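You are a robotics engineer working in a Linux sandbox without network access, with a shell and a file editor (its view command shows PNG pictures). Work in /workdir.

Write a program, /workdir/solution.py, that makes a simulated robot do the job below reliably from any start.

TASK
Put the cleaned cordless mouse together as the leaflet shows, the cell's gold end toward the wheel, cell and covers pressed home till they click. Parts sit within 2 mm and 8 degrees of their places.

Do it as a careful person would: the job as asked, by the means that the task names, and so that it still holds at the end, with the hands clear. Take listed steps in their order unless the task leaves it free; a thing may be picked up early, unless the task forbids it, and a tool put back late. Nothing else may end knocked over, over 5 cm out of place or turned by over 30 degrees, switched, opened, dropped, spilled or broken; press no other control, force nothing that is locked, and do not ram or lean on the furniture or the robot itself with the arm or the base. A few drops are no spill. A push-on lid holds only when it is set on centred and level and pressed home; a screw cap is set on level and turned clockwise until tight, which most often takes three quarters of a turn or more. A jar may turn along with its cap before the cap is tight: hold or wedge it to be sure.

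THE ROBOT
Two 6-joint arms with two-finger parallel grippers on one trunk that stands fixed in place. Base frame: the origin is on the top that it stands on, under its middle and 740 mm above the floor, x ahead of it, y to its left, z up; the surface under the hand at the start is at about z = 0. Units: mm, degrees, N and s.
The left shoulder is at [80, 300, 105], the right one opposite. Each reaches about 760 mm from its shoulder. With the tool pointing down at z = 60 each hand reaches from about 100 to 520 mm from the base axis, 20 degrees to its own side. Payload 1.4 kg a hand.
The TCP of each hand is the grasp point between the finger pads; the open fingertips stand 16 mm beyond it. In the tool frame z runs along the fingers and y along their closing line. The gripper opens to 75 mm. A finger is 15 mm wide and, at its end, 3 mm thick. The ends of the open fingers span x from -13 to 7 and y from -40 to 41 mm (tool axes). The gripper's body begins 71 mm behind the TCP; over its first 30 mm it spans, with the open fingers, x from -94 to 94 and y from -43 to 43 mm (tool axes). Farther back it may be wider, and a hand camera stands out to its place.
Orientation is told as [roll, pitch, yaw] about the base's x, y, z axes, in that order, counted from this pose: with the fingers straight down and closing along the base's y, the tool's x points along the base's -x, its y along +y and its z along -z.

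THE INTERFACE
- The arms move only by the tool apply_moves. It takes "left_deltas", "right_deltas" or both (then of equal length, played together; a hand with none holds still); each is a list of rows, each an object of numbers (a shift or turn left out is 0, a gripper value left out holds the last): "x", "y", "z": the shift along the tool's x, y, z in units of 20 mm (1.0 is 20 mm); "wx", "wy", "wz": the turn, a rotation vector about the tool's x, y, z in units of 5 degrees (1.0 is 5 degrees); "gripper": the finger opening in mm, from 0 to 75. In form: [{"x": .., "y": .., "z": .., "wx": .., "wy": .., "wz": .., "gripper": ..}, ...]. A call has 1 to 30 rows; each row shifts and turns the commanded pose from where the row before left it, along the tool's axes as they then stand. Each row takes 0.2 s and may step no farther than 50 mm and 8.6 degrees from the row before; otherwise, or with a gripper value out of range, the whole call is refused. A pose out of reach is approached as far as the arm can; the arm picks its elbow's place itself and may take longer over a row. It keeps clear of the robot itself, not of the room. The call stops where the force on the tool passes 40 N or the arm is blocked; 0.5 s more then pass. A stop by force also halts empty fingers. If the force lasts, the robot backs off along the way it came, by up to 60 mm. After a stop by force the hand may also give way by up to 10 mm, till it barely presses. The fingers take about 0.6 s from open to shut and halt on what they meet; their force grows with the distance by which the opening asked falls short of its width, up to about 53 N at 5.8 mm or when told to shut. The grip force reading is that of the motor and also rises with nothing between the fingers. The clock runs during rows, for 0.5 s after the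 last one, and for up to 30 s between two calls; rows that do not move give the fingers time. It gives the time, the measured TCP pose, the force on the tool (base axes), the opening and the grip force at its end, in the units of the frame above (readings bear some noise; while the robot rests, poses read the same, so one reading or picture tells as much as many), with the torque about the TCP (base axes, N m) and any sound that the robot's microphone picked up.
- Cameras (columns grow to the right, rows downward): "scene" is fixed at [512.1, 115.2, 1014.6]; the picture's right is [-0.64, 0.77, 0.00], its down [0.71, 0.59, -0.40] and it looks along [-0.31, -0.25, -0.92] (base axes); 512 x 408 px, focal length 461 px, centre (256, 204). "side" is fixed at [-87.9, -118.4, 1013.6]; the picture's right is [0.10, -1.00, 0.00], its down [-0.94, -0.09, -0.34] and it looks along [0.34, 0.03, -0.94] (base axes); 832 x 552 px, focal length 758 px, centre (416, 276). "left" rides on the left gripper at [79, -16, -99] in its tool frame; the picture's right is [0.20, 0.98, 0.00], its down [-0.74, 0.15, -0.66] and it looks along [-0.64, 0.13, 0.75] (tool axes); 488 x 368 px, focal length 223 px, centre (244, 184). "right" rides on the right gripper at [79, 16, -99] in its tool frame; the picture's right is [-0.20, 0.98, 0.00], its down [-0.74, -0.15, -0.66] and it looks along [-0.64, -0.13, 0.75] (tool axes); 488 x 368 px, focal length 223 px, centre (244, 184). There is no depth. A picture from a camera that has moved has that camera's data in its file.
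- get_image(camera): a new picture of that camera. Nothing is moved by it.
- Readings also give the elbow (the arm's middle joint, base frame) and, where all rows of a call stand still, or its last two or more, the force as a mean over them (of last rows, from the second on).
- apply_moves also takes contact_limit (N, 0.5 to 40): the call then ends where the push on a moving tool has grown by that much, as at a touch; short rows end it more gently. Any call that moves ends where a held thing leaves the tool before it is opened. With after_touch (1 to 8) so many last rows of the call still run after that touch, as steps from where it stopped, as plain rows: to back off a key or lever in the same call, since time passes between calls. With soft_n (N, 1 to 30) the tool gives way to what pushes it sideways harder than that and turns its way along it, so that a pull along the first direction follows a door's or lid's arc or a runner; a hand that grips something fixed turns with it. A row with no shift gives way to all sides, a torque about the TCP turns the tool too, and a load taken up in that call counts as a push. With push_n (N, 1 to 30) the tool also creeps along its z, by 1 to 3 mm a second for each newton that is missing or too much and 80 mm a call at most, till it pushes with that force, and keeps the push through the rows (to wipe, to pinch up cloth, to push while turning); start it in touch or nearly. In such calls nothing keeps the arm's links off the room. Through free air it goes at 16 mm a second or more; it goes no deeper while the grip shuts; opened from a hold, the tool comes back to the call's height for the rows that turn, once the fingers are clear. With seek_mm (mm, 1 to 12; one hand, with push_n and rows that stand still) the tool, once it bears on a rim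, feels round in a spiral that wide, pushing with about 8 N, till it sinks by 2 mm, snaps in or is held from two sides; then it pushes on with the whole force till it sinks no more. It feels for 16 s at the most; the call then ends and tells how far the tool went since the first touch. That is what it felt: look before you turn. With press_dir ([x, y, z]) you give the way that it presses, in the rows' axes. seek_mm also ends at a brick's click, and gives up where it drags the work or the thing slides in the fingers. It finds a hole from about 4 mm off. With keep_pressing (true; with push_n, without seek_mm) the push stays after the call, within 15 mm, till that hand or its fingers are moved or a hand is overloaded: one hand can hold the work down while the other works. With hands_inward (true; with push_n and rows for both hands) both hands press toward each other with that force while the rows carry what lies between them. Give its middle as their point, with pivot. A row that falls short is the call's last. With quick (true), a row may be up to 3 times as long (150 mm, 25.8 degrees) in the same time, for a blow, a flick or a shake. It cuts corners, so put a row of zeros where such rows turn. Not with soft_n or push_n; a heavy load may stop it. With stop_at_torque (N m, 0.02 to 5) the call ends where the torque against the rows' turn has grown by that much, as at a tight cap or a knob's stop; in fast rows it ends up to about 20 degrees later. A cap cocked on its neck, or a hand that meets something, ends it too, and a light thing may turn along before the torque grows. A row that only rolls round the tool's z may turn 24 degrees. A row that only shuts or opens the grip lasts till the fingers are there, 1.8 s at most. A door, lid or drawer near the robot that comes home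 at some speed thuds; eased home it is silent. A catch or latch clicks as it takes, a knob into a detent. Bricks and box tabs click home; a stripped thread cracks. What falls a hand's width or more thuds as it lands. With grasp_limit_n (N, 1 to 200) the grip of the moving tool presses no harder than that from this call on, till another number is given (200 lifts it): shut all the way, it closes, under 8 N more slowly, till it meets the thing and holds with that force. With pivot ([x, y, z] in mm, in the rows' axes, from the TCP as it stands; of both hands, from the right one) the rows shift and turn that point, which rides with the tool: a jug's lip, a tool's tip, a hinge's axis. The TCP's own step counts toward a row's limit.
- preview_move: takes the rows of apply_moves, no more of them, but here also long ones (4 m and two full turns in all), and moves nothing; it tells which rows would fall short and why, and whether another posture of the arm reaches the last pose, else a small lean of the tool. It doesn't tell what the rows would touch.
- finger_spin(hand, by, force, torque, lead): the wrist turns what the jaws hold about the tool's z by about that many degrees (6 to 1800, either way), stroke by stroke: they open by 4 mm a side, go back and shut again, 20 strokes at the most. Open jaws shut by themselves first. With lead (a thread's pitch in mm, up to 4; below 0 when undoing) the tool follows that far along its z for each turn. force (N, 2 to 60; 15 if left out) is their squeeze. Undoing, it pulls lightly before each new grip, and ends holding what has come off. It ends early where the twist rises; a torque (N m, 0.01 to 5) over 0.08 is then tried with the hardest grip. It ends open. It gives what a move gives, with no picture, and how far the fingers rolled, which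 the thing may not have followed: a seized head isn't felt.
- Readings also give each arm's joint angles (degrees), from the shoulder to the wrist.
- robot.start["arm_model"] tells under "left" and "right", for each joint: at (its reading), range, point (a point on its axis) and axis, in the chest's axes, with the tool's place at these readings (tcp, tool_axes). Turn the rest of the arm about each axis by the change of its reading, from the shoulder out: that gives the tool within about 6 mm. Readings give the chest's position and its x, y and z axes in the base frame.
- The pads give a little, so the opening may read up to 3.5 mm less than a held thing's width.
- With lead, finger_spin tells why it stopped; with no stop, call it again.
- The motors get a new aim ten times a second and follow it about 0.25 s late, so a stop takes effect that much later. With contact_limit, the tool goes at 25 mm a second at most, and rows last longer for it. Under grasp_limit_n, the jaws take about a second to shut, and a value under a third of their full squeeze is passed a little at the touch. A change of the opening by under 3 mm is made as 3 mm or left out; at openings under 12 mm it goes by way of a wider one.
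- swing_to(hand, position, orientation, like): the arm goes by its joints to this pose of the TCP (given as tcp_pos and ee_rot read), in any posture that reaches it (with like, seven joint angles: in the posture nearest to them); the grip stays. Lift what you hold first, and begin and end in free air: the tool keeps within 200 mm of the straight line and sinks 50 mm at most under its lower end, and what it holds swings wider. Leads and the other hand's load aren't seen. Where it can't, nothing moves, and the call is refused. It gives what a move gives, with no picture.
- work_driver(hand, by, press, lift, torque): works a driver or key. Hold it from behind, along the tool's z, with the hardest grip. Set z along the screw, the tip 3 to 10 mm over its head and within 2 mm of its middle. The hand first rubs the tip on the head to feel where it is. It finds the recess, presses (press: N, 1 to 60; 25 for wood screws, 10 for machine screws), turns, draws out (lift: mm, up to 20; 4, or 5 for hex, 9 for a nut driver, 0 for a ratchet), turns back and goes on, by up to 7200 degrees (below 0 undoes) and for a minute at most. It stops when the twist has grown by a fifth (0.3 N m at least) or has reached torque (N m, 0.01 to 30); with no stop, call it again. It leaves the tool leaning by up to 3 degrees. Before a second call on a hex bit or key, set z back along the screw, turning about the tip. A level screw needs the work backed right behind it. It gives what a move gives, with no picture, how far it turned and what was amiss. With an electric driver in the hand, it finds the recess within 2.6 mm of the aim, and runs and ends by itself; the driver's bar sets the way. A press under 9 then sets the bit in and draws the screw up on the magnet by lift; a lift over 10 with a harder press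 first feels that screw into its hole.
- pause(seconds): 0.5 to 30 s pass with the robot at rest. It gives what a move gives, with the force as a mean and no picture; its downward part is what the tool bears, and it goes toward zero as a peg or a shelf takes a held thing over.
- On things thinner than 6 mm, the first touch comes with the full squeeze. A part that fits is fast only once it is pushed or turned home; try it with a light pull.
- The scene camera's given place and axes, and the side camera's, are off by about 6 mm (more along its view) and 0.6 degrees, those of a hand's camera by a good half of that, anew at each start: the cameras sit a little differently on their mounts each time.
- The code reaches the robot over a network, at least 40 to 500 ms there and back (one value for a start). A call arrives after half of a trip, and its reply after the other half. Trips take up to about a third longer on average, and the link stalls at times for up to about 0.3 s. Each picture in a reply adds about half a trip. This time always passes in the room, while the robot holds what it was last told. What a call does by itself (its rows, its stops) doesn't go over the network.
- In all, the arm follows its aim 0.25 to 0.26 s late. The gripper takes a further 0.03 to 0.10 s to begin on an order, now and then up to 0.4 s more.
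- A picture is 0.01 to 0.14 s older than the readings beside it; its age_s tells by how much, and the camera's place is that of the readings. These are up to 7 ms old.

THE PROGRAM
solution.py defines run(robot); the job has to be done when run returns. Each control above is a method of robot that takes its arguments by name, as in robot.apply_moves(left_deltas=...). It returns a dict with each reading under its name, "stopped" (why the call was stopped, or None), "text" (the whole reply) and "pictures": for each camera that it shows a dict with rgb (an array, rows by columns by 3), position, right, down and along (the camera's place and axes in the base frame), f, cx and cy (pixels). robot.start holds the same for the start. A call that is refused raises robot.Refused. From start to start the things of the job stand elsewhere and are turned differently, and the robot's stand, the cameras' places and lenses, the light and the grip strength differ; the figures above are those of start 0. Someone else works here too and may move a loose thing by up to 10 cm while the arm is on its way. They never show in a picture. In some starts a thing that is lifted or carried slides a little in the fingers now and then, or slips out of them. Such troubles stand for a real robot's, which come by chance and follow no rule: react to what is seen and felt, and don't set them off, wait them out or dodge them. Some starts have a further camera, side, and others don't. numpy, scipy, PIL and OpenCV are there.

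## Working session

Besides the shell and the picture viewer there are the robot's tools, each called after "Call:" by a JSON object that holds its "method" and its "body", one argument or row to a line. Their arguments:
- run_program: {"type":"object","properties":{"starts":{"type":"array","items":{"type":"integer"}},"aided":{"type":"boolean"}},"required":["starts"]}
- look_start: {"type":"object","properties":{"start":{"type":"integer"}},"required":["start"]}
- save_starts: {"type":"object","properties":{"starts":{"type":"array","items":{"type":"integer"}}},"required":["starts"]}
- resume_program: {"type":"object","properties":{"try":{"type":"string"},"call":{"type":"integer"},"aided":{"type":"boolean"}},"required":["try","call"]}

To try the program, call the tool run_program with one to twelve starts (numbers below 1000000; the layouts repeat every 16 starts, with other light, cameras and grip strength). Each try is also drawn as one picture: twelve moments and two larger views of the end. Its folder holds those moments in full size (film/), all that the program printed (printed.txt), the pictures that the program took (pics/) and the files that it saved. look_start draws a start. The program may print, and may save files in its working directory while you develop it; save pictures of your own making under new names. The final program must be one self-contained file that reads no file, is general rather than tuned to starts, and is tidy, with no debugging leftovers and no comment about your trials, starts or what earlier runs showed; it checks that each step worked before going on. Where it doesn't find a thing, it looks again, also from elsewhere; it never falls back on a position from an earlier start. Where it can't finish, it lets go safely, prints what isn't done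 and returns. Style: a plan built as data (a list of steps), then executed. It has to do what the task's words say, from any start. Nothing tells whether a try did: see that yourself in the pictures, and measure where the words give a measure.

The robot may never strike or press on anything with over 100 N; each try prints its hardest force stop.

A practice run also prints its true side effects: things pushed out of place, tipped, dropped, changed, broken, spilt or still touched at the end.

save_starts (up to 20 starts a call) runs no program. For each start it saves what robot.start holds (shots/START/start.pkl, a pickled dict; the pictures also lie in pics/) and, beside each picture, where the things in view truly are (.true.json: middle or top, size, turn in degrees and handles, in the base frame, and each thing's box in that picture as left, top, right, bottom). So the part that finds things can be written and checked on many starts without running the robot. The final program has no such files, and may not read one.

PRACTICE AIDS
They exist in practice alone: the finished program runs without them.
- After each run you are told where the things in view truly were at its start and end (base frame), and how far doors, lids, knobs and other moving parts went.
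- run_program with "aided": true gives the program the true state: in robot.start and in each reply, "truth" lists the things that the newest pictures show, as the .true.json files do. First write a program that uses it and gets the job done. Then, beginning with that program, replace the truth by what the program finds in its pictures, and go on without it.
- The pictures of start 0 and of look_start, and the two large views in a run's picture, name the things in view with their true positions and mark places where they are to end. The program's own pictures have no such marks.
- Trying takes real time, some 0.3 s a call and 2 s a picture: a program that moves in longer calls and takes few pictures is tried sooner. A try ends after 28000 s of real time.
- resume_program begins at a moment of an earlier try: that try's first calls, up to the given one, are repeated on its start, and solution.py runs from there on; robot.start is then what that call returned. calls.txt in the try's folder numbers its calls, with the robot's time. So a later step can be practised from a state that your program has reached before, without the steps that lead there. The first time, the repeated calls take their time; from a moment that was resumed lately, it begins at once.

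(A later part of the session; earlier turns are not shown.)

```bash
cd /workdir/dev; cat p4*.py; cat p9*.py
```

```text
# ---------------------------------------------------------------- moving

JOINTS = [0, 1, 3, 4, 5, 6]                               # of the seven readings, those that move
STIFFNESS = np.radians([80, 80, 80, 10, 10, 10]) * 1000   # N mm for each degree off its aim
JERK = np.array([0.12, 0.18, 0.16, 0.15, 0.13, 0.1])      # by how much a joint's slip misses its aim
SUBSETS = np.array(list(itertools.product((False, True), repeat=6)))[1:]

# The left hand as balls (x, y, z, radius): those that stand alone, the pairs on both sides of the
# body, and the pairs on the shut fingers. First its true outline, then the wider one that the robot
# keeps clear of itself.
OUTLINE = ([(80, -16, -100, 26), (-44, 0, -125, 35), (-44, 0, -185, 45), (-89, 0, -76, 6)],
           [(-89, 38, -76, 6), (-45, 38, -76, 6), (2, 38, -76, 6)],
           [(1, 1, 10, 4), (-13, 2, 0, 4), (-25, 4, -13, 5), (-44, 10, -36, 7)])
GUARDED = ([(83, -20, -89, 17), (62, -16, -113, 25), (-44, 0, -125, 35), (-56, 0, -176, 46)],
           [(-2, 55, -62, 15), (-46, 25, -69, 45), (-78, 48, -62, 21)],
           [(0, 0, 7, 11), (0, 8, -30, 13), (-30, 0, -23, 17)])


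class Arm:
    """One arm with its gripper and camera. Its joints stick and slip, so each is aimed past its goal
    by the lag that it has lately shown in that direction."""

    def __init__(self, robot, side):
        self.robot, self.side = robot, side
        self.outward = 1 if side == 'left' else -1
        model = robot.start['arm_model'][side]
        chest = np.array(robot.start['chest position'])
        self.zero, self.limits = np.array(model['at'])[JOINTS], np.array(model['range'])[JOINTS]
        self.points, self.axes = np.array(model['point'])[JOINTS] + chest, unit(np.array(model['axis'])[JOINTS])
        self.flange = pose(Rotation.from_matrix(np.transpose(model['tool_axes'])).as_matrix(), model['tcp'] + chest)
        self.foot = shift(*self.points[0, :2])
        self.skew = np.zeros(3)          # how the hand is turned from its reading, along the arm's heading
        self.lag = np.array([[0.45, 1.15, 0.75, 0.75, 0.8, 0.8], [-0.45, -1.65, -0.7, -1.1, -0.8, -0.9]])
        self.clicks = 0
        self.parked = self.pressing = False
        self.held = self.in_hand = None  # the part in the fingers and its pose in the tool's frame
        self.grip = None                 # the tool's pose in that part's frame, as it was meant to be
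        self.read(robot.start)
        self.aim = self.reading
        self.mount = self.find_mount(robot.start['pictures'][side])

    # ---- its build

    def chain(self, joints):
        """The tool's pose as the robot reads it, and a point and the direction of each joint's axis."""
        link, points, axes = np.eye(4), [], []
        for point, axis, angle in zip(self.points, self.axes, joints - self.zero):
            points.append(apply(link, point))
            axes.append(link[:3, :3] @ axis)
            step = turn(*axis * angle)
            step[:3, 3] = point - step[:3, :3] @ point
            link = link @ step
        return link @ self.flange, np.array(points), np.array(axes)

    def heading(self, joints):
        return turn(*self.axes[0] * joints[0])

    def skewed(self, reading, joints):
        """Where the tool truly is at a reading, as far as that is known."""
        return pose((turn(*apply(self.heading(joints), self.skew)) @ reading)[:3, :3], reading[:3, 3])

    def tool_at(self, joints):
        return self.skewed(self.chain(joints)[0], joints)

    def learn(self, rotation, bodies):
        """Takes in that the hand, and so all that it has just seen, is further turned by this much."""
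        before = self.tool
        self.skew = np.clip(self.skew + apply(self.heading(-self.joints), rotation), -11, 11)
        self.tool = self.skewed(self.reading, self.joints)
        for body in bodies:
            body.pose = self.tool @ inverse(before) @ body.pose

    def jacobian(self, joints):
        """The tool's pose, and its shift and turn for a degree of each joint."""
        tool, points, axes = self.chain(joints)
        return self.skewed(tool, joints), np.vstack([np.radians(np.cross(axes, tool[:3, 3] - points)).T, axes.T])

    def give(self, joints, force):
        """By how much the joints are aimed past a touch to press straight down with a force."""
        return -force * np.degrees(self.jacobian(joints)[1][2]) / STIFFNESS

    def solve(self, goal, joints=None):
        """The joint angles for a pose of the tool, or None."""
        if joints is None:
            x, y, _ = apply(goal, (-44, 0, -166)) - self.points[0]
            heading = np.degrees(np.arctan2(y, x))
            joints = self.zero.copy()
            joints[0] = heading * self.axes[0, 2]
            joints[5] = wrap(yaw_of(goal @ DOWN) - heading) * np.sign(self.axes[5, 2])
        for _ in range(20):
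            tool, jacobian = self.jacobian(joints)
            error = gap(tool, goal)
            if length(error) < 0.01:
                return joints
            step = np.linalg.solve(jacobian.T @ jacobian + 0.002 * np.eye(6), jacobian.T @ error)
            joints = joints + step * min(1, 25 / abs(step).max())
        return None

    def margin(self, joints):
        """How far the joints are from the ends of their ranges."""
        return -np.inf if joints is None else min(*joints - self.limits[:, 0], *self.limits[:, 1] - joints)

    def balls(self, shape, tool, opening):
        """Centres and radii of a shape of the hand; the fingers' come last."""
        single, body, fingers = shape
        pairs = np.vstack([body, np.add(fingers, (0, opening / 2, 0, 0))])
        balls = np.vstack([single, np.hstack([pairs, pairs * (1, -1, 1, 1)]).reshape(-1, 4)])
        return apply(tool, balls[:, :3] * (1, self.outward, 1)), balls[:, 3]

    def own_room(self, joints, opening):
        """The room between the hand and the robot, whose members count as boxes with rounded edges."""
        tool, points, _ = self.chain(joints)
        centres, radii = self.balls(GUARDED, tool, opening)
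        heading, other_foot = self.heading(joints), shift(*self.points[0, :2] * (1, -1))
        members = [(self.foot, (-31, 0, 44), (38, 76, 0), 34), (self.foot, (1, 0, 30), (18, 16, 20), 15),
                   (self.foot @ heading, (8, 0, 106), (18, 0, 6), 37),
                   (shift(*points[1]) @ heading @ turn(y=joints[1]), (0, 0, 117), (19, 22, 143), 7),
                   (np.eye(4), (-12, 0, 16), (0, 0, 21), 61), (np.eye(4), (-4, 0, 300), (4, 2, 300), 4),
                   (other_foot, (-31, 0, 44), (38, 76, 0), 34), (other_foot, (0, 0, 180), (10, 10, 180), 35)]
        return min((length(np.maximum(abs(apply(inverse(frame), centres) - middle) - halves, 0)) - radii).min() - rim
                   for frame, middle, halves, rim in members)

    def room(self, joints, opening, solids, table=False):
        """The room between the hand or forearm and some convex bodies and, but for the fingers, the table."""
        tool, points, _ = self.chain(joints)
        centres, radii = self.balls(OUTLINE, self.skewed(tool, joints), opening)
        least = (centres[:, 2] - radii)[:-2 * len(OUTLINE[2])].min() if table else np.inf
        centres, radii = np.vstack([centres, points[3], (points[2] + points[3]) / 2]), np.r_[radii, 50, 45]
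        for solid in solids:
            outside = apply(inverse(solid.pose), centres) @ solid.model.planes[:, :3].T + solid.model.planes[:, 3]
            least = min(least, (outside.max(1) - radii).min())
        return least

    # ---- talking to the robot

    def read(self, reply):
        rotation = Rotation.from_euler('xyz', reply[self.side + '_ee_rot'], degrees=True).as_matrix()
        self.reading = pose(rotation, reply[self.side + '_tcp_pos']) @ DOWN
        angles = np.array(reply[self.side + '_joint angles'])[JOINTS]
        self.tool = self.skewed(self.reading, angles)
        solved = self.solve(self.tool, angles)
        self.joints = angles if solved is None else solved
        self.opening = reply[self.side + '_grip_width']
        self.bearing = reply[self.side + '_force'][2] > 5.5  # whether the tool presses down on something
        self.clicks += any(sound in str(reply.get('heard')) for sound in ('snap', 'click'))

    @staticmethod
    def row(start, end):
        step = untwist(inverse(start) @ end) / (20, 20, 20, 5, 5, 5)
        return dict(zip(('x', 'y', 'z', 'wx', 'wy', 'wz'), map(float, step)))

    def move(self, rows, **options):
        reply = self.robot.apply_moves(**{self.side + '_deltas': rows}, **options)
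        self.read(reply)
        return reply

    def send(self, rows, **options):
        for first in range(0, len(rows), 30):
            reply = self.move(rows[first:first + 30], **options)
            if reply['stopped'] or 'out of reach' in reply['text']:
                self.regain()
                raise Trouble(f"the {self.side} arm was stopped ({reply['stopped'] or 'out of reach'})")
        if self.held and self.opening < self.held.width - 4.5:
            name, self.held = self.held.name, None
            raise Trouble(f'the {name} slipped out')

    def regain(self):
        """After a stop the arm's aim is not known: lifts the hand and sets the aim anew. A part that
        was being pressed is left where it is."""
        if self.pressing and self.held:
            self.move([{'gripper': float(min(75, self.opening + self.held.slack))}, {}, {}, {}])
            self.held = None
        self.pressing = False
        self.move([self.row(self.reading, shift(z=12) @ self.reading)] * 4 + [{}])
        self.aim = self.reading
        angles = Rotation.from_matrix((self.aim @ DOWN)[:3, :3]).as_euler('xyz', degrees=True)
        try:
            self.robot.swing_to(hand=self.side, position=self.aim[:3, 3].tolist(), orientation=angles.tolist(),
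                                like=np.insert(self.joints, 2, 0).tolist())
        except self.robot.Refused:
            pass
        self.read(self.robot.pause(seconds=1))
        if self.held and self.opening < self.held.width - 4.5:
            self.held = None

    def allows(self, *paths, play=3):
        """Whether the robot lets the arm take these paths in turn and move by some play about their end."""
        poses = [self.aim] + [self.chain(path[k])[0] for path in paths
                              for k in np.unique(np.linspace(0, len(path) - 1, 20).round().astype(int))]
        poses += [shift(play * x, play * y) @ poses[-1] for x, y in ((1, 0), (0, 1), (-1, 0), (0, -1))]
        rows = [self.row(start, end) for start, end in zip(poses, poses[1:])]
        return 'would meet' not in self.robot.preview_move(**{self.side + '_deltas': rows})['text']

    # ---- moves

    def play(self, aims):
        """Gives the motors these joint angles, one after the other."""
        rows = []
        for joints in aims:
            start, goal = self.aim, self.chain(np.clip(joints, *(self.limits + (0.3, -0.3)).T))[0]
            whole = untwist(inverse(start) @ goal)
            count = 1 + int(max(length(whole[:3]) / 48, length(whole[3:]) / 8.3))
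            for k in range(1, count + 1):
                step = start @ twist(whole * k / count)
                rows.append(self.row(self.aim, step))
                self.aim = step
        self.send(rows + [{}])

    def follow(self, path, touching=False):
        """Takes the joints along a path, with their lag made up for."""
        start = before = self.joints
        lead, way, aims = self.lag.mean(0), np.zeros(6), []
        for joints in path:
            way = np.where(abs(joints - before) > 0.01, np.sign(joints - before), way)
            lead = np.where(way > 0, self.lag[0], np.where(way < 0, self.lag[1], lead))
            if not aims:
                aims += [before + 0.8 * lead] * 2
            aims.append(joints + lead)
            before = joints
        self.parked = False
        self.play(aims)
        if not touching and not self.bearing:
            moving = np.flatnonzero((way != 0) & (way * (path[-1] - start) > 0))
            change = np.clip(path[-1] - self.joints, -0.8, 0.8)
            self.lag[(way[moving] < 0).astype(int), moving] += 0.45 * change[moving]
            self.lag = np.clip(self.lag, [[-0.3], [-3]], [[3], [0.3]])

    def line(self, goal, step=6):
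        """The joints' path that takes the tool straight to a pose, or as far as their ranges allow."""
        whole, joints, path = untwist(inverse(self.tool) @ goal), self.joints, []
        count = 2 + int(max(length(whole[:3]) / step, length(whole[3:]) / 4))
        for k in range(1, count + 1):
            joints = self.solve(self.tool @ twist(whole * k / count), joints)
            if self.margin(joints) < min(0, self.margin(self.joints)):
                break
            path.append(joints)
        return path or [self.joints]

    def reaches(self, goal):
        path = self.line(goal)
        return length(gap(self.tool_at(path[-1]), goal)) < 1 and self.allows(path)

    def settle(self, goal, tolerance):
        """Brings the tool to a pose within a tolerance (shifts and turns along the base's axes).
        Every joint that moves slips by chance, so the last steps are made with as few as will do.
        If the tool comes to bear on something, it stays above that; gives by how much the pose was raised."""
        height = goal[2, 3]
        if length(gap(self.tool, goal)[:3]) > 6:
            self.follow(self.line(goal))
        for _ in range(7):
            if self.bearing:
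                self.ease()
                goal = shift(z=max(0, self.tool[2, 3] + 1.5 - goal[2, 3])) @ goal
            if (abs(gap(self.tool, goal)) < tolerance).all():
                break
            effect = self.jacobian(self.joints)[1] / np.array(tolerance)[:, None]
            wanted = effect @ (self.line(goal)[-1] - self.joints)
            steps = [np.linalg.lstsq(effect * subset, wanted, rcond=None)[0] * subset for subset in SUBSETS]
            misses = [((effect @ step - wanted) ** 2).sum() + ((effect * JERK * subset) ** 2).sum()
                      for step, subset in zip(steps, SUBSETS)]
            self.follow([self.joints + steps[np.argmin(misses)]])
        return goal[2, 3] - height

    def ease(self):
        """Stops pushing against whatever the tool touches."""
        self.play([self.joints])

    def lower(self, goal, step=2):
        """Goes slowly toward a pose that lies beyond a touch."""
        self.follow(self.line(goal, step), touching=True)
        self.ease()

    def lean(self, force):
        """Pushes straight down with a force on what the tool touches, if the robot allows, then eases off."""
        give = self.give(self.joints, force)
        start = self.joints + np.where(give > 0, self.lag[0], self.lag[1]) * np.minimum(abs(give), 1)
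        aims = [start + give * share for share in (0.15, 0.3, 0.5, 0.7, 0.85, 1, 1, 1)]
        if self.allows(aims, play=0):
            self.pressing = True
            self.play(aims)
            self.play([self.joints + give * share for share in (0.6, 0.3, 0.1, 0)])
            self.pressing = False

    def rise(self, height):
        self.follow(self.line(shift(z=height) @ self.tool))

    def fingers(self, opening, squeeze=200):
        self.send([{'gripper': float(opening)}] + [{}] * 3, grasp_limit_n=squeeze)

    # ---- its camera

    def look(self, past_held=True):
        """A picture of the hand's camera, in which the fingers, and unless told otherwise the
        part that they hold, count as standing in the way."""
        picture = self.robot.get_image(camera=self.side)['pictures'][self.side]
        blockers = [Body(finger_model(self.opening), self.tool)]
        if self.held and past_held:
            blockers.append(Body(self.held.model, self.tool @ self.in_hand))
        return Shot(picture, self.tool @ self.mount, blockers)

    def find_mount(self, picture):
        """Where the camera sits on the hand, from how it sees the open fingers."""
        told = inverse(self.tool) @ Shot.told_camera(picture)
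        shot, model = Shot(picture, told, background=BRIGHT), finger_model(self.opening, -40)
        trials = [Body(model, shift(z=z), np.array([4, 4, 4, 0.2, 0.2, 0.2])) for z in range(-12, 13, 4)]
        for fingers in trials:
            shot.slide(fingers, 14)
            shot.fit([fingers], (6, 5, 4, 3, 3, 3))
        fingers = max(trials, key=lambda trial: trial.fit)
        note('mount', self.side, fingers.fit, -fingers.pose[:3, 3])
        return inverse(fingers.pose) @ told if fingers.fit > 0.45 else told




# ---- development only
import pickle, time, traceback
CALLS, NOTES = [], []
def _fmt(a):
    if isinstance(a, np.ndarray) and a.shape == (4, 4): return f'<{a[0,3]:.1f} {a[1,3]:.1f} {a[2,3]:.1f} yaw {yaw_of(a):.1f} tilt {np.degrees(np.arccos(np.clip(a[2,2],-1,1))):.1f}>'
    if isinstance(a, np.ndarray): return '[' + ' '.join(f'{x:.1f}' for x in a.ravel()) + ']'
    if isinstance(a, (float, np.floating)): return f'{a:.2f}'
    if isinstance(a, (tuple, list)): return '(' + ' '.join(map(_fmt, a)) + ')'
    return str(a)
def note(*args, shot=None, bodies=()):
    text = f'{len(CALLS)} ' + ' '.join(map(_fmt, args))
    entry = dict(text=text, call=len(CALLS), kind=args[0])
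    if shot is not None:
        pic = max([i for i, c in enumerate(CALLS) if c[0] == 'get_image'], default=None)
        pack = lambda bs: [(b.model.pieces, b.pose.copy(), b.spread, b.expected) for b in bs if b is not None]
        entry.update(pic=pic, camera=shot.camera, blockers=pack(shot.blockers), bodies=pack(bodies))
    NOTES.append(entry)
class Recorder:
    def __init__(self, robot): self._r = robot; self.start = robot.start; self.Refused = robot.Refused
    def __getattr__(self, name):
        def call(**kw):
            try: reply = getattr(self._r, name)(**kw)
            except self._r.Refused as e:
                CALLS.append((name, kw, ('refused', str(e)))); raise
            CALLS.append((name, kw, reply)); return reply
        return call
_run = run
def run(robot):
    t = time.process_time()
    try: _run(Recorder(robot))
    except Exception: note('CRASH', traceback.format_exc()); print(traceback.format_exc()[-600:])
    note('cpu', time.process_time() - t)
    open('notes.txt', 'w').write('\n'.join(n['text'] for n in NOTES) + '\n')
    pickle.dump((robot.start, CALLS, NOTES), open('log.pkl', 'wb'))
```

```bash
cd /workdir/dev; sed -n 1,400p p5*.py
```

```text
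# ---------------------------------------------------------------- the job

HOVER = 45          # height over a grip or a seat at which the hand arrives
CRUISE = 88         # height of the tool on its way across the table
REGRIP = 60         # the effort that it is worth to save setting a thing down and taking it anew
ATTEMPTS = 7        # at each step of the plan
PITCHES = (0, 10, -10, 19, -19, 27, -27, 34, -34, 39)
NUDGES = (0, 1.5, -1.5, 3, -3)      # offsets along the mouse with which a part is offered, one after the other
FORCES = (9, 17, 27)                # with which it is pressed, till it clicks
# Turns (about the closing line, about the fingers) by which a part may have slid in the grip.
SLIDES = [(sign * swing, sign * yaw) for swing, yaw in ((12, 0), (0, 12), (25, 0), (0, 24), (40, 0), (55, 0), (70, 0), (85, 0))
          for sign in (1, -1)]


def nearby(place, other):
    off = gap(levelled(place), levelled(other))
    return length(off[:2]) < 35 and abs(off[5]) < 18


def off_seat(place, seat):
    """Shift and turn of a pose in the shell from a seat."""
    return gap(seat, place)


def within(off, across, height, angle):
    return length(off[:2]) < across and abs(off[2]) < height and length(off[3:]) < angle


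class Bench:
    """The two arms, and what is known about the things on the table."""

    def __init__(self, robot):
        self.robot = robot
        self.arms = [Arm(robot, side) for side in ('left', 'right')]
        self.parts = {part.name: part for part in PARTS}    # each as it lies now
        self.places = {}                # where the mouse and the parts on the table were last seen
        self.inside = {}                # the parts that lie in the mouse, with their poses in the shell
        self.taken = np.zeros((0, 2))   # points of the table on which something lies
        self.leaflet = []               # its body, once it has been seen
        self.misses = Counter()         # how often a hand did not find a thing where it was thought to be
        self.blame = Counter()          # extra effort for ways to hold a part that have gone wrong
        self.lifts = Counter()          # corrections to the height of each hand's grip on each part
        self.trying = None              # the part and the way to hold it that were chosen last
        self.clicks_before = 0          # heard before the present step

    @property
    def mouse(self):
        return self.parts[MOUSE.name]

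    def clicked(self):
        return sum(arm.clicks for arm in self.arms) > self.clicks_before

    def begin_step(self):
        self.clicks_before = sum(arm.clicks for arm in self.arms)
        self.misses.clear()

    def shun(self):
        """Makes the way that was tried last, and less so those like it, dearer."""
        if self.trying:
            name, way = self.trying
            self.blame.update({(name, way): 18, (name, way.arm, way.side): 12})
            self.trying = None

    def lies_inside(self, name, place):
        """Notes a part's pose in the shell, or with None that it is no longer there."""
        self.places.pop(name, None)
        self.inside = {each: lie for each, lie in {**self.inside, name: place}.items() if lie is not None}
        pieces = sum((moved(self.parts[each].model.pieces, lie) for each, lie in self.inside.items()), MOUSE.model.pieces)
        self.parts[MOUSE.name] = replace(MOUSE, model=Model(pieces))

    def carrier(self, part):
        """The thing on the table by which a part is followed, and the part's pose in its frame."""
        if part.name not in self.inside:
            return self.parts[part.name], np.eye(4)
        return self.mouse, levelled(self.inside[part.name])

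    # ---- getting about

    def effort(self, arm, tool, opening, things=(), force=0):
        """How awkward it is for an arm to come down among some things to a pose of the tool, and to
        press there with a force; infinite if it cannot."""
        low = arm.solve(tool)
        high = arm.solve(shift(z=HOVER) @ tool, low) if arm.margin(low) > 3 else None
        margin = min(arm.margin(low), arm.margin(high))
        if margin < 3:
            return np.inf
        postures = [low, (low + high) / 2, high] + ([low + arm.give(low, force)] if force else [])
        own = min(arm.own_room(joints, opening) for joints in postures)
        room = min(arm.room(joints, opening, self.leaflet, table=True) for joints in (low, high))
        if room < 8 or own < -7 or arm.margin(postures[-1]) < 0:
            return np.inf
        return (2 * max(0, 13 - margin) + max(0, 30 - room) / 2 + 1.2 * max(0, 30 - own)
                + 2.5 * max(0, 14 - arm.room(low, opening, things)) + max(0, low[1] - 30) / 5)

    def routes(self, arm, goal):
        """Joint paths to a pose that keep clear of the room and the robot, the directest first."""
        def own_room(joints):
            return arm.own_room(joints, arm.opening) if arm.margin(joints) > 1 else -np.inf

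        def clearances(joints):
            return arm.room(joints, arm.opening, self.leaflet, table=True), own_room(joints), arm.tool_at(joints)[2, 3]

        def raised(joints):
            tool = arm.tool_at(joints)
            higher = (arm.solve(shift(z=lift) @ tool, joints) for lift in np.arange(CRUISE - tool[2, 3], 0, -10))
            return next((each for each in higher if own_room(each) > min(5, own_room(joints))), joints)

        def way_out(joints):
            stops = [joints, raised(joints)]
            if own_room(stops[-1]) < 20:
                tool = arm.tool_at(stops[-1])
                steps = [shift(*apply(turn(z=angle), (45, 0, 0))) for angle in range(0, 360, 30)]
                aside = max([stops[-1]] + [arm.solve(step @ tool, stops[-1]) for step in steps], key=own_room)
                stops += [aside, raised(aside)]
            return stops

        def leg(start, end):
            tools = [arm.tool_at(start + (end - start) * share) for share in np.linspace(0, 1, 5)]
            steps = sum(max(length(gap(a, b)[:3]) / 28, length(gap(a, b)[3:]) / 5) for a, b in zip(tools, tools[1:]))
            shares = np.linspace(0, np.pi, int(steps) + 4)[1:]
            return [start + (end - start) * (1 - np.cos(share)) / 2 for share in shares] if steps > 0.05 else []

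        def through(stops):
            return sum((leg(a, b) for a, b in zip(stops, stops[1:])), [])

        end = arm.solve(goal)
        if arm.margin(end) < 0:
            return
        leaving, arriving = way_out(arm.joints), way_out(end)[::-1]
        first, last = leaving[-1], arriving[0]
        folded = [arm.solve(arm.foot @ shift(radius, 0, 110) @ DOWN) for radius in (250, 330)]
        detours = [[]] + [[np.r_[heading, middle[1:5], roll] for heading, roll in stops] for middle in folded
                          for stops in ([(last[0], last[5])], [(first[0], first[5])],
                                        [(first[0], first[5]), (last[0], last[5])],
                                        [(first[0], first[5]), (0, first[5]), (0, last[5]), (last[0], last[5])])]
        least = np.min([(13, 12, CRUISE), clearances(first), clearances(last)], axis=0) - (1, 4, 14)
        for detour in detours:
            across = through([first, *detour, last])
            if all((clearances(joints) > least).all() for joints in across):
                yield through(leaving) + across + through(arriving) + [end]

    def travel(self, arm, goal, height=HOVER):
        """Takes one hand to some height over a pose, with the other arm out of its way.
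        Gives False if there is no way there, or none from there down to the pose."""
        for other in self.arms:
            if other is not arm:
                self.park(other)
        for path in itertools.islice(self.routes(arm, shift(z=height) @ goal), 3):
            low = arm.solve(goal, path[-1])
            if arm.margin(low) > 0 and arm.allows(path, np.linspace(path[-1], low, 5)):
                arm.follow(path)
                return True
        return False

    def park(self, arm):
        """Swings an arm aside; if it holds something, only as far as the table is watched."""
        if arm.parked:
            return
        for path in self.routes(arm, arm.foot @ turn(z=(15 if arm.held else 85) * arm.outward) @ shift(230, 0, 120) @ DOWN):
            if arm.allows(path):
                arm.follow(path)
                arm.parked = not arm.held
                return
        arm.regain()
        raise Trouble(f'the {arm.side} arm finds no way to its rest')

    # ---- finding things

    def lies(self, name):
        return [part for part in PARTS + OTHER_LIES if part.name == name and part is not MOUSE] or [self.mouse]

    def lost(self):
        """The names of the things whose whereabouts are not known."""
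        held = [arm.held.name for arm in self.arms if arm.held]
        return [name for name in self.parts if name not in (*self.places, *self.inside, *held)]

    def pick_out(self, shot, name, count):
        """The best match for a thing, however it lies, anywhere in a picture but on another thing."""
        def unclaimed(spot):
            return all(length(spot - place[:2, 3]) > 0.7 * self.parts[other].radius
                       for other, place in self.places.items() if other != name)

        matches = [shot.find(part, filter(unclaimed, shot.spots(part, count))) for part in self.lies(name)]
        return best_of(match._replace(score=match.score - 0.03 * (match.part in OTHER_LIES)) for match in matches)

    def found(self, match):
        self.parts[match.part.name] = match.part
        self.places[match.part.name] = match.part.on_table(match.body.pose)

    def survey(self, name=None):
        """Finds the free table and all lost things in a picture of the whole scene; the named
        thing, if need be, in one from the side."""
        for arm in self.arms:
            self.park(arm)
        for camera in ('scene', 'side'):
            if camera == 'side' and not (name in self.lost() and camera in self.robot.start['pictures']):
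                break
            shot = Shot(self.robot.get_image(camera=camera)['pictures'][camera])
            if camera == 'scene':
                self.leaflet = find_leaflet(shot) or self.leaflet
                grid = lattice(WORK_X[::2], WORK_Y[::2], [6])[:, :, 0]
                self.taken = grid[shot.read(1 - shot.occupied, grid) < 0.4][:, :2]
            for body in self.leaflet:
                shot.hide(body)
            for each in self.lost():
                match = self.pick_out(shot, each, 6)
                note('survey', camera, each, match.part in OTHER_LIES, match.score, match.body and match.body.pose, shot=shot, bodies=[match.body])
                if match.score > 0.6:
                    self.found(match)

    def rummage(self, name):
        """Looks with a hand's camera whether a part lies in the mouse or close by it."""
        if name == MOUSE.name:
            return
        arm = self.go_to(self.mouse, {way: effort + abs(way.pitch - 19) for way, effort in self.picking(self.mouse).items()}).arm
        shot = arm.look()
        mouse = shot.find_near(self.mouse, self.places[MOUSE.name])
        note('rummage', mouse.score, mouse.body.fit, mouse.body.pose, shot=shot, bodies=[mouse.body])
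        if mouse.score < 0.4:
            self.places.pop(MOUSE.name)
            return
        shot.absorb(mouse.body)
        matches = []
        for part, height in itertools.product(self.lies(name), (2, 14)):
            raised = replace(part, rest=part.rest + mouse.body.pose[2, 3] + height)
            spots = [spot for spot in shot.spots(raised, 5) if length(spot - mouse.body.pose[:2, 3]) < 110]
            matches.append(shot.find(raised, spots, tilt=12)._replace(part=part))
        score, body, part = best_of(matches)
        note('rummaged', name, part in OTHER_LIES, score, body and body.fit, body and inverse(mouse.body.pose) @ body.pose, shot=shot, bodies=[mouse.body, body])
        if score > 0.5 and body.fit > 0.3:
            self.parts[name] = part
            self.examine(arm, part, mouse.body, [inverse(mouse.body.pose) @ body.pose] + part.seats)

    def search(self, name):
        """Looks over the table with the hands' cameras, from place to place."""
        for arm in self.arms:
            for heading, radius in ((-45, 200), (-45, 330), (0, 260), (0, 170), (-75, 270), (40, 190)):
                view = arm.foot @ turn(z=heading * arm.outward) @ shift(radius, 0, 140) @ DOWN @ turn(y=25)
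                if name in self.lost() and self.effort(arm, view, arm.opening) < np.inf and self.travel(arm, view, 0):
                    match = self.pick_out(arm.look(), name, 4)
                    note('search', name, match.score, match.body and match.body.pose)
                    if match.score > 0.62 and match.body.fit > 0.4:
                        self.found(match)

    def locate(self, name):
        """A thing's pose; it is looked for if that is not known."""
        looks = [self.survey] + ([] if any(arm.held for arm in self.arms) else [self.rummage]) + [self.search]
        first = self.misses[name] // 2 % len(looks)
        for look in looks[first:] + looks[:first]:
            if name in self.lost():
                look(name)
        if name in self.lost():
            raise Trouble(f'the {name} was not found')
        if name in self.inside:
            return self.locate(MOUSE.name) @ levelled(self.inside[name])
        return self.places[name]

    # ---- measuring with a hand's camera

    @staticmethod
    def level(arm, part, *bodies):
        """The first body lies flat on the table, so any tilt that it shows is the hand's own."""
        if bodies[0].fit > 0.5:
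            axis = bodies[0].pose[:3, 2 if part.spin is None else part.spin]
            share = 1 if part.spin is None else -0.6 * axis[2]
            arm.learn(share * np.degrees(np.cross(axis, (0, 0, 1))), bodies)

    def spot(self, arm, thing):
        """Looks for a thing from over its place. Gives its body, or None if it lies elsewhere or otherwise."""
        expected = self.places.pop(thing.name)
        for lift in (0, 60):
            if lift:
                arm.rise(lift)
            shot = arm.look()
            match = shot.find_near(thing, expected)
            if match.score < 0.7:
                match = best_of([match, self.pick_out(shot, thing.name, 4)])
            score, body, part = match
            note('spot', thing.name, part in OTHER_LIES, score, body and body.fit, body and body.pose, shot=shot, bodies=[body])
            if score > 0.58 and body.fit > 0.4:
                self.level(arm, part, body)
                there = part is thing and nearby(expected, body.pose)
                if there and part.spin is None and part.radius > 15:
                    arm.learn((0, 0, 0.6 * wrap(yaw_of(expected) - yaw_of(body.pose))), [body])
                self.found(match)
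                return body if there else None
        self.misses[thing.name] += 1
        return None

    def track(self, arm, thing, body):
        """The body of a thing on the table once more, after a short move of the hand."""
        shot = arm.look()
        body = Body(thing.model, levelled(body.pose), thing.spread(3, 3, 4, 1.5, 1.5, 3), levelled(body.pose))
        score = shot.slide(body, 8)
        shot.fit([body])
        note('track', thing.name, score, body.fit, untwist(inverse(body.expected) @ body.pose), shot=shot, bodies=[body])
        if body.fit < 0.25 or score < 0.45:
            self.places.pop(thing.name)
            raise Trouble(f'the {thing.name} was lost from view')
        self.level(arm, thing, body)
        return body

    def feel(self, arm, *behind):
        """Measures how the part lies in the fingers; it may have slid or swung."""
        part, shot = arm.held, arm.look(False)
        shot.blockers += behind

        def trial(swing, yaw):
            place = arm.tool @ shift(z=12) @ turn(y=swing, z=yaw) @ shift(z=-12) @ arm.in_hand
            body = Body(part.model, place, part.spread(1, 3, 3, 6, 2, 3), place)
            shot.slide(body, 8, behind)
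            shot.fit([body])
            return Match(shot.rate(body, behind) - abs(swing + yaw) / 1000, body, part)

        best = trial(0, 0)
        if best.score < 0.68 and part is not WHEEL:
            best = best_of([best] + [trial(*slide) for slide in SLIDES])
        note('feel', best.score, best.body.fit, untwist(inverse(arm.tool @ arm.in_hand) @ best.body.pose), shot=shot, bodies=[best.body])
        if best.score < 0.45:
            if part is WHEEL:  # it may be all but hidden
                return
            raise Trouble(f'the {part.name} lies badly in the fingers')
        arm.in_hand = inverse(arm.tool) @ best.body.pose
        off = untwist(inverse(arm.in_hand) @ inverse(arm.grip))
        if length(off[:3]) > 7 or abs(off[3]) > 14:
            raise Trouble(f'the {part.name} has slid in the fingers')

    def watch(self, arm, mouse, touching=False):
        """Measures the mouse and the part in the fingers in one picture. Gives the mouse's body."""
        part, shot = arm.held, arm.look(False)
        held = Body(part.model, arm.tool @ arm.in_hand, part.spread(0.5, 1, 1, 2 + 3 * touching, 1, 1.5))
        mouse = Body(mouse.model, levelled(mouse.pose), np.array([2, 2, 2, 1, 1, 1.5]))
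        held.expected, mouse.expected = held.pose, mouse.pose
        shot.slide(held, 3, [mouse])
        shot.slide(mouse, 8, [held])
        shot.fit([mouse, held])
        note('watch', (mouse.fit, held.fit), untwist(inverse(mouse.expected) @ mouse.pose), untwist(inverse(held.expected) @ held.pose), shot=shot, bodies=[mouse, held])
        if mouse.fit < 0.3:
            self.places.pop(MOUSE.name)
            raise Trouble('the mouse was lost from view')
        if not touching:
            self.level(arm, self.mouse, mouse, held)
        arm.in_hand = inverse(arm.tool) @ held.pose
        self.places[MOUSE.name] = MOUSE.on_table(mouse.pose)
        if held.fit < 0.45 and part is not WHEEL:
            self.feel(arm, mouse)
        return mouse

    def examine(self, arm, part, mouse, guesses):
        """Measures and notes how a part lies in or by the mouse, given guesses at its pose in the shell."""
        shot, matches = arm.look(), []
        for guess in guesses:
            shell = Body(mouse.model, levelled(mouse.pose), np.array([3, 3, 3, 1.5, 1.5, 2]))
            shot.slide(shell, 8, [Body(part.model, shell.pose @ guess)])
            body = Body(part.model, shell.pose @ guess, part.spread(1.5, 1.5, 1.5, 4, 4, 4))
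            shot.fit([shell, body])
            matches.append((shot.rate(body, [shell]), shell, body))
        score, shell, body = max(matches, key=lambda match: match[0])
        lie = inverse(shell.pose) @ body.pose
        note('examine', part.name, [m[0] for m in matches], off_seat(lie, self.nearest_seat(part, lie)), shell.fit, body.fit, shot=shot, bodies=[shell, body])
        self.lies_inside(part.name, None)
        self.places[MOUSE.name] = MOUSE.on_table(shell.pose)
        if score > 0.5 and lie[2, 3] > part.rest + 2.5:
            self.lies_inside(part.name, lie)
        elif score > 0.5:
            self.places[part.name] = part.on_table(body.pose)

    @staticmethod
    def nearest_seat(part, lie):
        return min(part.seats, key=lambda seat: length(off_seat(lie, seat)))

    def seated(self, name):
        """Whether a part lies in its seat or, if it has to be pressed, squarely over it."""
        part, lie = self.parts[name], self.inside.get(name)
        limits = (2.8, 4.5, 7) if part.clicks else (2, 2.3, 5)
        return lie is not None and within(off_seat(lie, self.nearest_seat(part, lie)), *limits)

    # ---- choosing grips

    def ways(self, part):
        return [Way(*way) for way in itertools.product(self.arms, (1, -1), PITCHES, part.slants)]

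    def things_but(self, *names):
        """Boxes round the other things on the table."""
        return [Body(self.parts[name].bounds, place) for name, place in self.places.items() if name not in names]

    def efforts(self, part, places, ways, in_mouse=False, force=0):
        """For each way to hold a part, the effort of holding it at the easiest of these places."""
        things = self.things_but(part.name, in_mouse and MOUSE.name)
        return {way: self.blame[part.name, way] + self.blame[part.name, way.arm, way.side]
                + min(self.effort(way.arm, place @ part.hold(way), part.opening(way), things, force) for place in places)
                for way in ways}

    def picking(self, part, force=0):
        """For each way to hold a part, the effort of taking it so."""
        efforts = self.efforts(part, [self.locate(part.name)], self.ways(part), part.name in self.inside, force)
        return {way: efforts[way] + abs(way.pitch) / 3 + min(way.pitch, 0) ** 2 / 50 + abs(way.slant) * 0.8
                for way in efforts}

    def placing(self, part, mouse):
```

```bash
cd /workdir/dev; sed -n 400,740p p5*.py
```

```text
    def placing(self, part, mouse):
        """For each way to hold a part, the effort of fitting it so into a mouse that lies there."""
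        least, best, most = part.pitches
        pitches = {way: pitch_of(part.seats[0] @ part.hold(way)) for way in self.ways(part) if not way.slant}
        ways = [way for way in pitches if least < pitches[way] < most]
        efforts = self.efforts(part, [mouse @ seat for seat in part.seats], ways, True, FORCES[-1] * part.clicks)
        return {way: efforts[way] + min(abs(pitches[way] - best) * 1.3, 30) + max(0, -part.view * way.side) for way in ways}

    def free_places(self, part, yaws):
        """Poses on the free table between the arms, the roomiest first, with a cost for each."""
        rim = part.model.points[ConvexHull(part.model.points[:, :2]).vertices]
        rim = np.vstack([rim, rim / 2, (0, 0, 0)])
        tree, spots = cKDTree(np.vstack([self.taken_but_for(part), (0, 0)])), []
        for x, y, yaw in itertools.product(range(170, 360, 20), range(-200, 201, 20), yaws):
            place = flat(x, y, part.rest, yaw)
            room = tree.query(apply(place, rim)[:, :2])[0].min()
            if room > 18:
                spots.append((2 * max(0, 42 - room) + length(place[:2, 3] - (230, 0)) / 10, place))
        return sorted(spots, key=lambda spot: spot[0])

    def taken_but_for(self, part):
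        """The points of the table that are taken by other things than this part."""
        if part.name not in self.places:
            return self.taken
        return self.taken[length(self.taken - self.places[part.name][:2, 3]) > 1.4 * part.radius + 18]

    # ---- taking up and setting down

    def go_to(self, part, costs):
        """Takes a hand over a part, for the cheapest way to hold it that the robot allows. Gives that way."""
        place = self.locate(part.name)
        for way in sorted((way for way in costs if costs[way] < np.inf), key=costs.get)[:20]:
            if abs(way.arm.opening - part.opening(way)) > 3:
                way.arm.fingers(part.opening(way))
            if self.travel(way.arm, place @ part.hold(way), HOVER + 10):
                note('go to', part.name, way.arm.side, *way[1:], costs[way])
                self.trying = (part.name, way)
                return way
        raise Trouble(f'no hand reaches the {part.name}')

    def home_in(self, part, way, stages):
        """Steers the hand by its camera to heights over its hold on a part, each within a tolerance.
        Gives the part's pose, or None if it turns out that the hold has to be chosen anew."""
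        arm, (thing, lie) = way.arm, self.carrier(part)
        body = self.spot(arm, thing)
        if body is None:
            self.taken = np.zeros((0, 2))
            return None
        if not arm.reaches(levelled(body.pose) @ lie @ part.hold(way)):
            self.shun()
            return None
        for height, tolerance in stages:
            raised = 0
            for attempt in range(5):
                goal = shift(z=height + raised) @ levelled(body.pose) @ lie @ part.hold(way)
                misses = abs(gap(arm.tool, goal)) / tolerance
                note('near', gap(arm.tool, goal))
                if attempt and misses.max() < 1.2 + 0.25 * attempt:
                    break
                raised += arm.settle(goal, tolerance)
                body = self.track(arm, thing, body)
            if raised > 4 or misses.max() > 3:
                arm.rise(HOVER)
                raise Trouble(f'the fingers do not get to the {part.name}')
        return levelled(body.pose) @ lie

    def take(self, part, costs):
        """Takes a part up in the cheapest way that the robot allows. Gives that way, or None if it has to
        be chosen anew."""
        way = self.go_to(part, costs)
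        arm, grip, lift = way.arm, part.hold(way), self.lifts[way.arm, part.name]
        place = self.home_in(part, way, [(part.top - part.grip[2] + 8, (2.5, 2.5, 4, 3, 3, 3)),
                                         (lift, (1.3, 1.3, 1.1, 2.5, 2.5, 2.5))])
        if place is None:
            return None
        offset = (inverse(place) @ arm.tool @ inverse(grip))[:3, 3]
        arm.fingers(0, part.squeeze)
        note('gripped', arm.opening, arm.skew)
        if not part.width - 4.5 < arm.opening < part.width + 2.5 + abs(way.slant) / 6:
            self.lifts[arm, part.name] += 2.5 if arm.opening > part.width else -2.5
            arm.fingers(max(arm.opening + 4, part.opening(way)))
            arm.rise(HOVER)
            raise Trouble(f'the grip on the {part.name} failed')
        self.taken = self.taken_but_for(part)
        if part.name in self.inside:
            self.lies_inside(part.name, None)
        self.places.pop(part.name, None)
        arm.held, arm.grip = part, part.hold(way._replace(slant=0))
        arm.in_hand = inverse(arm.grip) @ shift(0, -offset[1], -offset[2])
        arm.rise(HOVER - 15)
        self.feel(arm)
        return way

    @staticmethod
    def let_go(arm):
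        part, arm.held = arm.held, None
        arm.fingers(min(75, max(arm.opening, part.width) + part.slack))
        arm.rise(HOVER - 5)

    def set_down(self, arm, places):
        """Puts what the hand holds on the table, at the first of these poses that it can well reach."""
        part = arm.held
        swing = untwist(arm.grip @ arm.in_hand)[3]
        lie = turn(x=swing - np.clip(swing, -20, 20))
        lie = shift(z=-apply(lie, part.model.points)[:, 2].min() - part.rest) @ lie
        things = self.things_but()
        for limit in (25, 70):
            goals = ((place, place @ lie @ inverse(arm.in_hand)) for place in places)
            easy = (pair for pair in goals if self.effort(arm, pair[1], arm.opening + part.slack, things) < limit)
            for place, goal in itertools.islice(easy, 6):
                if self.travel(arm, goal, 25):
                    note('set down', part.name, place)
                    arm.lower(shift(z=-6) @ goal, 3)
                    self.places[part.name] = place
                    self.taken = np.vstack([self.taken, apply(place, part.model.points)[:, :2]])
                    return self.let_go(arm)
        raise Trouble(f'there is no place for the {part.name}')

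    def move(self, part, places):
        """Lays a part at one of these poses, the first that some grip allows; unless it turns out to
        lie elsewhere. Gives whether it did."""
        picking = {way: effort for way, effort in self.picking(part).items() if effort < np.inf}
        ways, costs = sorted(picking, key=picking.get)[:20], {}
        for rank, place in enumerate(places):
            for way, effort in self.efforts(part, [place], ways).items():
                costs[way] = min(costs.get(way, np.inf), picking[way] + effort + rank / 2)
            if not ways or min(costs.values()) < picking[ways[0]] + rank / 2 + 5:
                break
        way = self.take(part, costs)
        if way:
            self.set_down(way.arm, places)
        return way is not None

    def bring(self, name):
        """Takes a part with a grip in which it can be fitted, laying it otherwise first if need be."""
        for _ in range(6):
            self.locate(name)
            part = self.parts[name]
            placing, picking = self.placing(part, self.locate(MOUSE.name)), self.picking(part)
            costs = {way: picking[way] + placing[way] + 2 * way.arm.parked for way in placing}
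            best = min(placing, key=placing.get)
            note('bring', name, min(costs.values()), placing[best])
            if placing[best] > 1.5 * REGRIP and name not in self.inside and self.set_out(MOUSE.name):
                continue
            if min(costs.values()) > placing[best] + REGRIP + self.blame[name, best.arm, best.side]:
                places = [place for _, place in self.room_for(part, range(0, 360, 30))[:240]]
                efforts = [self.efforts(part, [place], [best])[best] for place in places]
                self.move(part, [place for place, effort in zip(places, efforts) if effort < min(efforts) + 8])
            else:
                way = self.take(part, costs)
                if way:
                    return way
        raise Trouble(f'there is no grip in which the {name} can be fitted')

    def room_for(self, part, yaws):
        """The free places for a part; the scene is looked at first if something has been moved."""
        if not len(self.taken):
            self.survey()
        return self.free_places(part, yaws)

    # ---- putting a part in

    def carry(self, way):
        """Takes the held part over its seat. Gives the mouse's body and the seat."""
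        arm, part = way.arm, way.arm.held
        for _ in range(4):
            place, force = self.locate(MOUSE.name), FORCES[-1] * part.clicks
            goals = [place @ seat @ inverse(arm.in_hand) for seat in part.seats]
            efforts = [self.effort(arm, goal, arm.opening, force=force) for goal in goals]
            best = np.argmin(efforts)
            if efforts[best] > 1.5 * REGRIP or not self.travel(arm, goals[best]):
                raise Trouble(f'the {part.name} needs another grip')
            mouse = self.spot(arm, self.mouse)
            if mouse:
                self.feel(arm, mouse)
                return mouse, part.seats[best]
            self.taken = np.zeros((0, 2))
        raise Trouble('the mouse does not lie still')

    @staticmethod
    def held_in(arm, mouse):
        """The held part's pose in the shell."""
        return inverse(mouse.pose) @ arm.tool @ arm.in_hand

    def insert(self, arm, mouse, seat, nudge):
        """Lowers the held part into its seat, station by station, and presses it if it is one that
        clicks. Gives the mouse's body and whether the part may be let go."""
        part = arm.held
        for number, (offset, height, tolerance) in enumerate(part.way_in):
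            if number:
                arm.rise(height - off_seat(self.held_in(arm, mouse), seat)[2])
                mouse = self.watch(arm, mouse)
            for attempt in range(7):
                goal = levelled(mouse.pose) @ shift(0, offset + nudge, height) @ seat
                off = gap(arm.tool @ arm.in_hand, goal)
                note('station', height, off)
                if (attempt or number) and within(off, tolerance * (1 + attempt / 8), 2.5, 2.5):
                    break
                arm.settle(goal @ inverse(arm.in_hand), (0.55 * tolerance, 0.55 * tolerance, 1.5, 1.2, 1.2, 0.9))
                mouse = self.watch(arm, mouse)
            if not within(off, tolerance + 2, 6, 6):
                return mouse, False
        arm.lower(shift(*off[:2], off[2] - height - 4) @ arm.tool)
        for force in (0, *FORCES) if part.clicks else (0,):
            if force:
                arm.lean(force)
            if self.clicked():
                note('clicked', force)
                return mouse, True
            mouse = self.watch(arm, mouse, touching=True)
            off = off_seat(self.held_in(arm, mouse), seat)
            note('down', force, off)
            if not within(off, 3.5, 7 if part.clicks else 3.5, 8):
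                return mouse, False
        return mouse, within(off, 2.5, 4, 6)

    def put_in(self, name):
        """Fetches a part, lets it go in its seat and looks how it lies there."""
        way = self.bring(name)
        arm, part = way.arm, way.arm.held
        mouse, seat = self.carry(way)
        for nudge in NUDGES:
            mouse, home = self.insert(arm, mouse, seat, nudge)
            lie = self.held_in(arm, mouse)
            if home:
                self.let_go(arm)
                return self.examine(arm, part, mouse, [seat, lie])
            arm.rise(max(8, part.way_in[0][1] + 4 - off_seat(lie, seat)[2]))
            mouse = self.watch(arm, mouse)
            self.feel(arm, mouse)
        raise Trouble(f'the {name} does not go home')

    def press(self, name):
        """Presses on top of a part that lies in its seat, with the fingertips."""
        part = self.parts[name]
        top = replace(part, grip=(0, part.grip[1] / 3, part.top), slants=(0,))
        way = self.go_to(top, {way: effort + abs(way.pitch) for way, effort in self.picking(top, FORCES[-1]).items()})
        arm = way.arm
        arm.fingers(part.thumb, 15)
        if self.home_in(top, way, [(9, (0.9, 0.9, 2, 2, 2, 4))]) is None:
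            return
        arm.lower(shift(z=-16) @ arm.tool)
        for force in (*FORCES, FORCES[-1] + 5):
            if not self.clicked():
                arm.lean(force)
        note('pressed', self.clicked())
        arm.rise(HOVER - 15)

    # ---- the steps

    def set_out(self, name):
        """Lays the mouse where the hands can work on it, unless it lies well enough. Gives whether it did."""
        def awkwardness(place):
            return sum(min(40, max(self.effort(arm, place @ shift(0, y, 14) @ MOUSE.hold(Way(arm, side, 0, 0)), 60, force=20)
                                   for y in (-18, 34))) for arm in self.arms for side in (1, -1))

        def toil(place):
            return sum(min(effort + min(picking[way], REGRIP) for way, effort in self.placing(part, place).items())
                       for part, picking in pickings.items())

        for _ in range(4):
            present = self.locate(name)
            pickings = {part: self.picking(part) for part in self.parts.values()
                        if part.name in self.places and part is not self.mouse}
            spots = self.room_for(self.mouse, range(45, 136, 15))[:70]
            spots = sorted(((cost + awkwardness(place), place) for cost, place in spots), key=lambda spot: spot[0])
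            spots = [(cost, place @ turn(z=yaw)) for cost, place in spots for yaw in (0, 180)]
            best = sorted(((cost / 2 + toil(place), place) for cost, place in spots[:6]), key=lambda spot: spot[0])
            note('set out', toil(present), best[:2])
            if not best or toil(present) < best[0][0] + REGRIP / 2:
                return False
            if self.move(self.mouse, [place for _, place in best + spots[6:]]):
                return True
        raise Trouble('the mouse does not lie still')

    def fit(self, name):
        """Puts a part into its seat in the mouse, and presses it home if it is one that clicks."""
        if not self.clicked():
            self.locate(name)
            if not self.seated(name):
                self.put_in(name)
        if self.parts[name].clicks and self.seated(name) and not self.clicked():
            self.press(name)
        part = self.parts[name]
        if not (self.clicked() if part.clicks else self.seated(name)):
            raise Trouble(f'the {name} is not home')
        self.lies_inside(name, self.nearest_seat(part, self.inside.get(name, np.eye(4))))

    def free_hands(self):
        """Puts down whatever a hand holds, on the free table near it."""
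        for arm in self.arms:
            if arm.held:
                part, here = arm.held, levelled(arm.tool @ arm.in_hand)
                self.survey()
                spots = self.free_places(part, yaw_of(here) + np.array([0, 40, -40, 80, -80]))
                spots.sort(key=lambda spot: spot[0] + length(gap(here, spot[1])) / 10)
                self.set_down(arm, [place for _, place in spots])

    def withdraw(self, _):
        """Takes both arms well clear of the mouse."""
        for arm in self.arms:
            self.park(arm)

    def carry_out(self, step, name):
        """Tries a step of the plan until it has worked. Gives None, or what went wrong last."""
        self.begin_step()
        for _ in range(ATTEMPTS):
            try:
                self.free_hands()
                step(self, name)
                return None
            except (Trouble, self.robot.Refused) as trouble:
                note('TROUBLE', trouble)
                self.shun()
                reason = str(trouble)
        return reason


PLAN = [('lay the shell within easy reach', Bench.set_out, 'mouse'),
        ('seat the board on its pins', Bench.fit, 'board'),
        ('drop the wheel into its forks', Bench.fit, 'wheel'),
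        ('press the cell in, gold end toward the wheel', Bench.fit, 'cell'),
        ('press the button cover on', Bench.fit, 'button cover'),
        ('press the palm cover on', Bench.fit, 'palm cover')]


def run(robot):
    bench = Bench(robot)
    for number, (_, step, name) in enumerate(PLAN):
        reason = bench.carry_out(step, name)
        if reason and step is not Bench.set_out:
            print(f'Gave up: {reason}. Not done:', '; '.join(words for words, _, _ in PLAN[number:]))
            break
    reason = bench.carry_out(Bench.withdraw, None)
    if reason:
        print(f'The hands are not clear: {reason}.')
```

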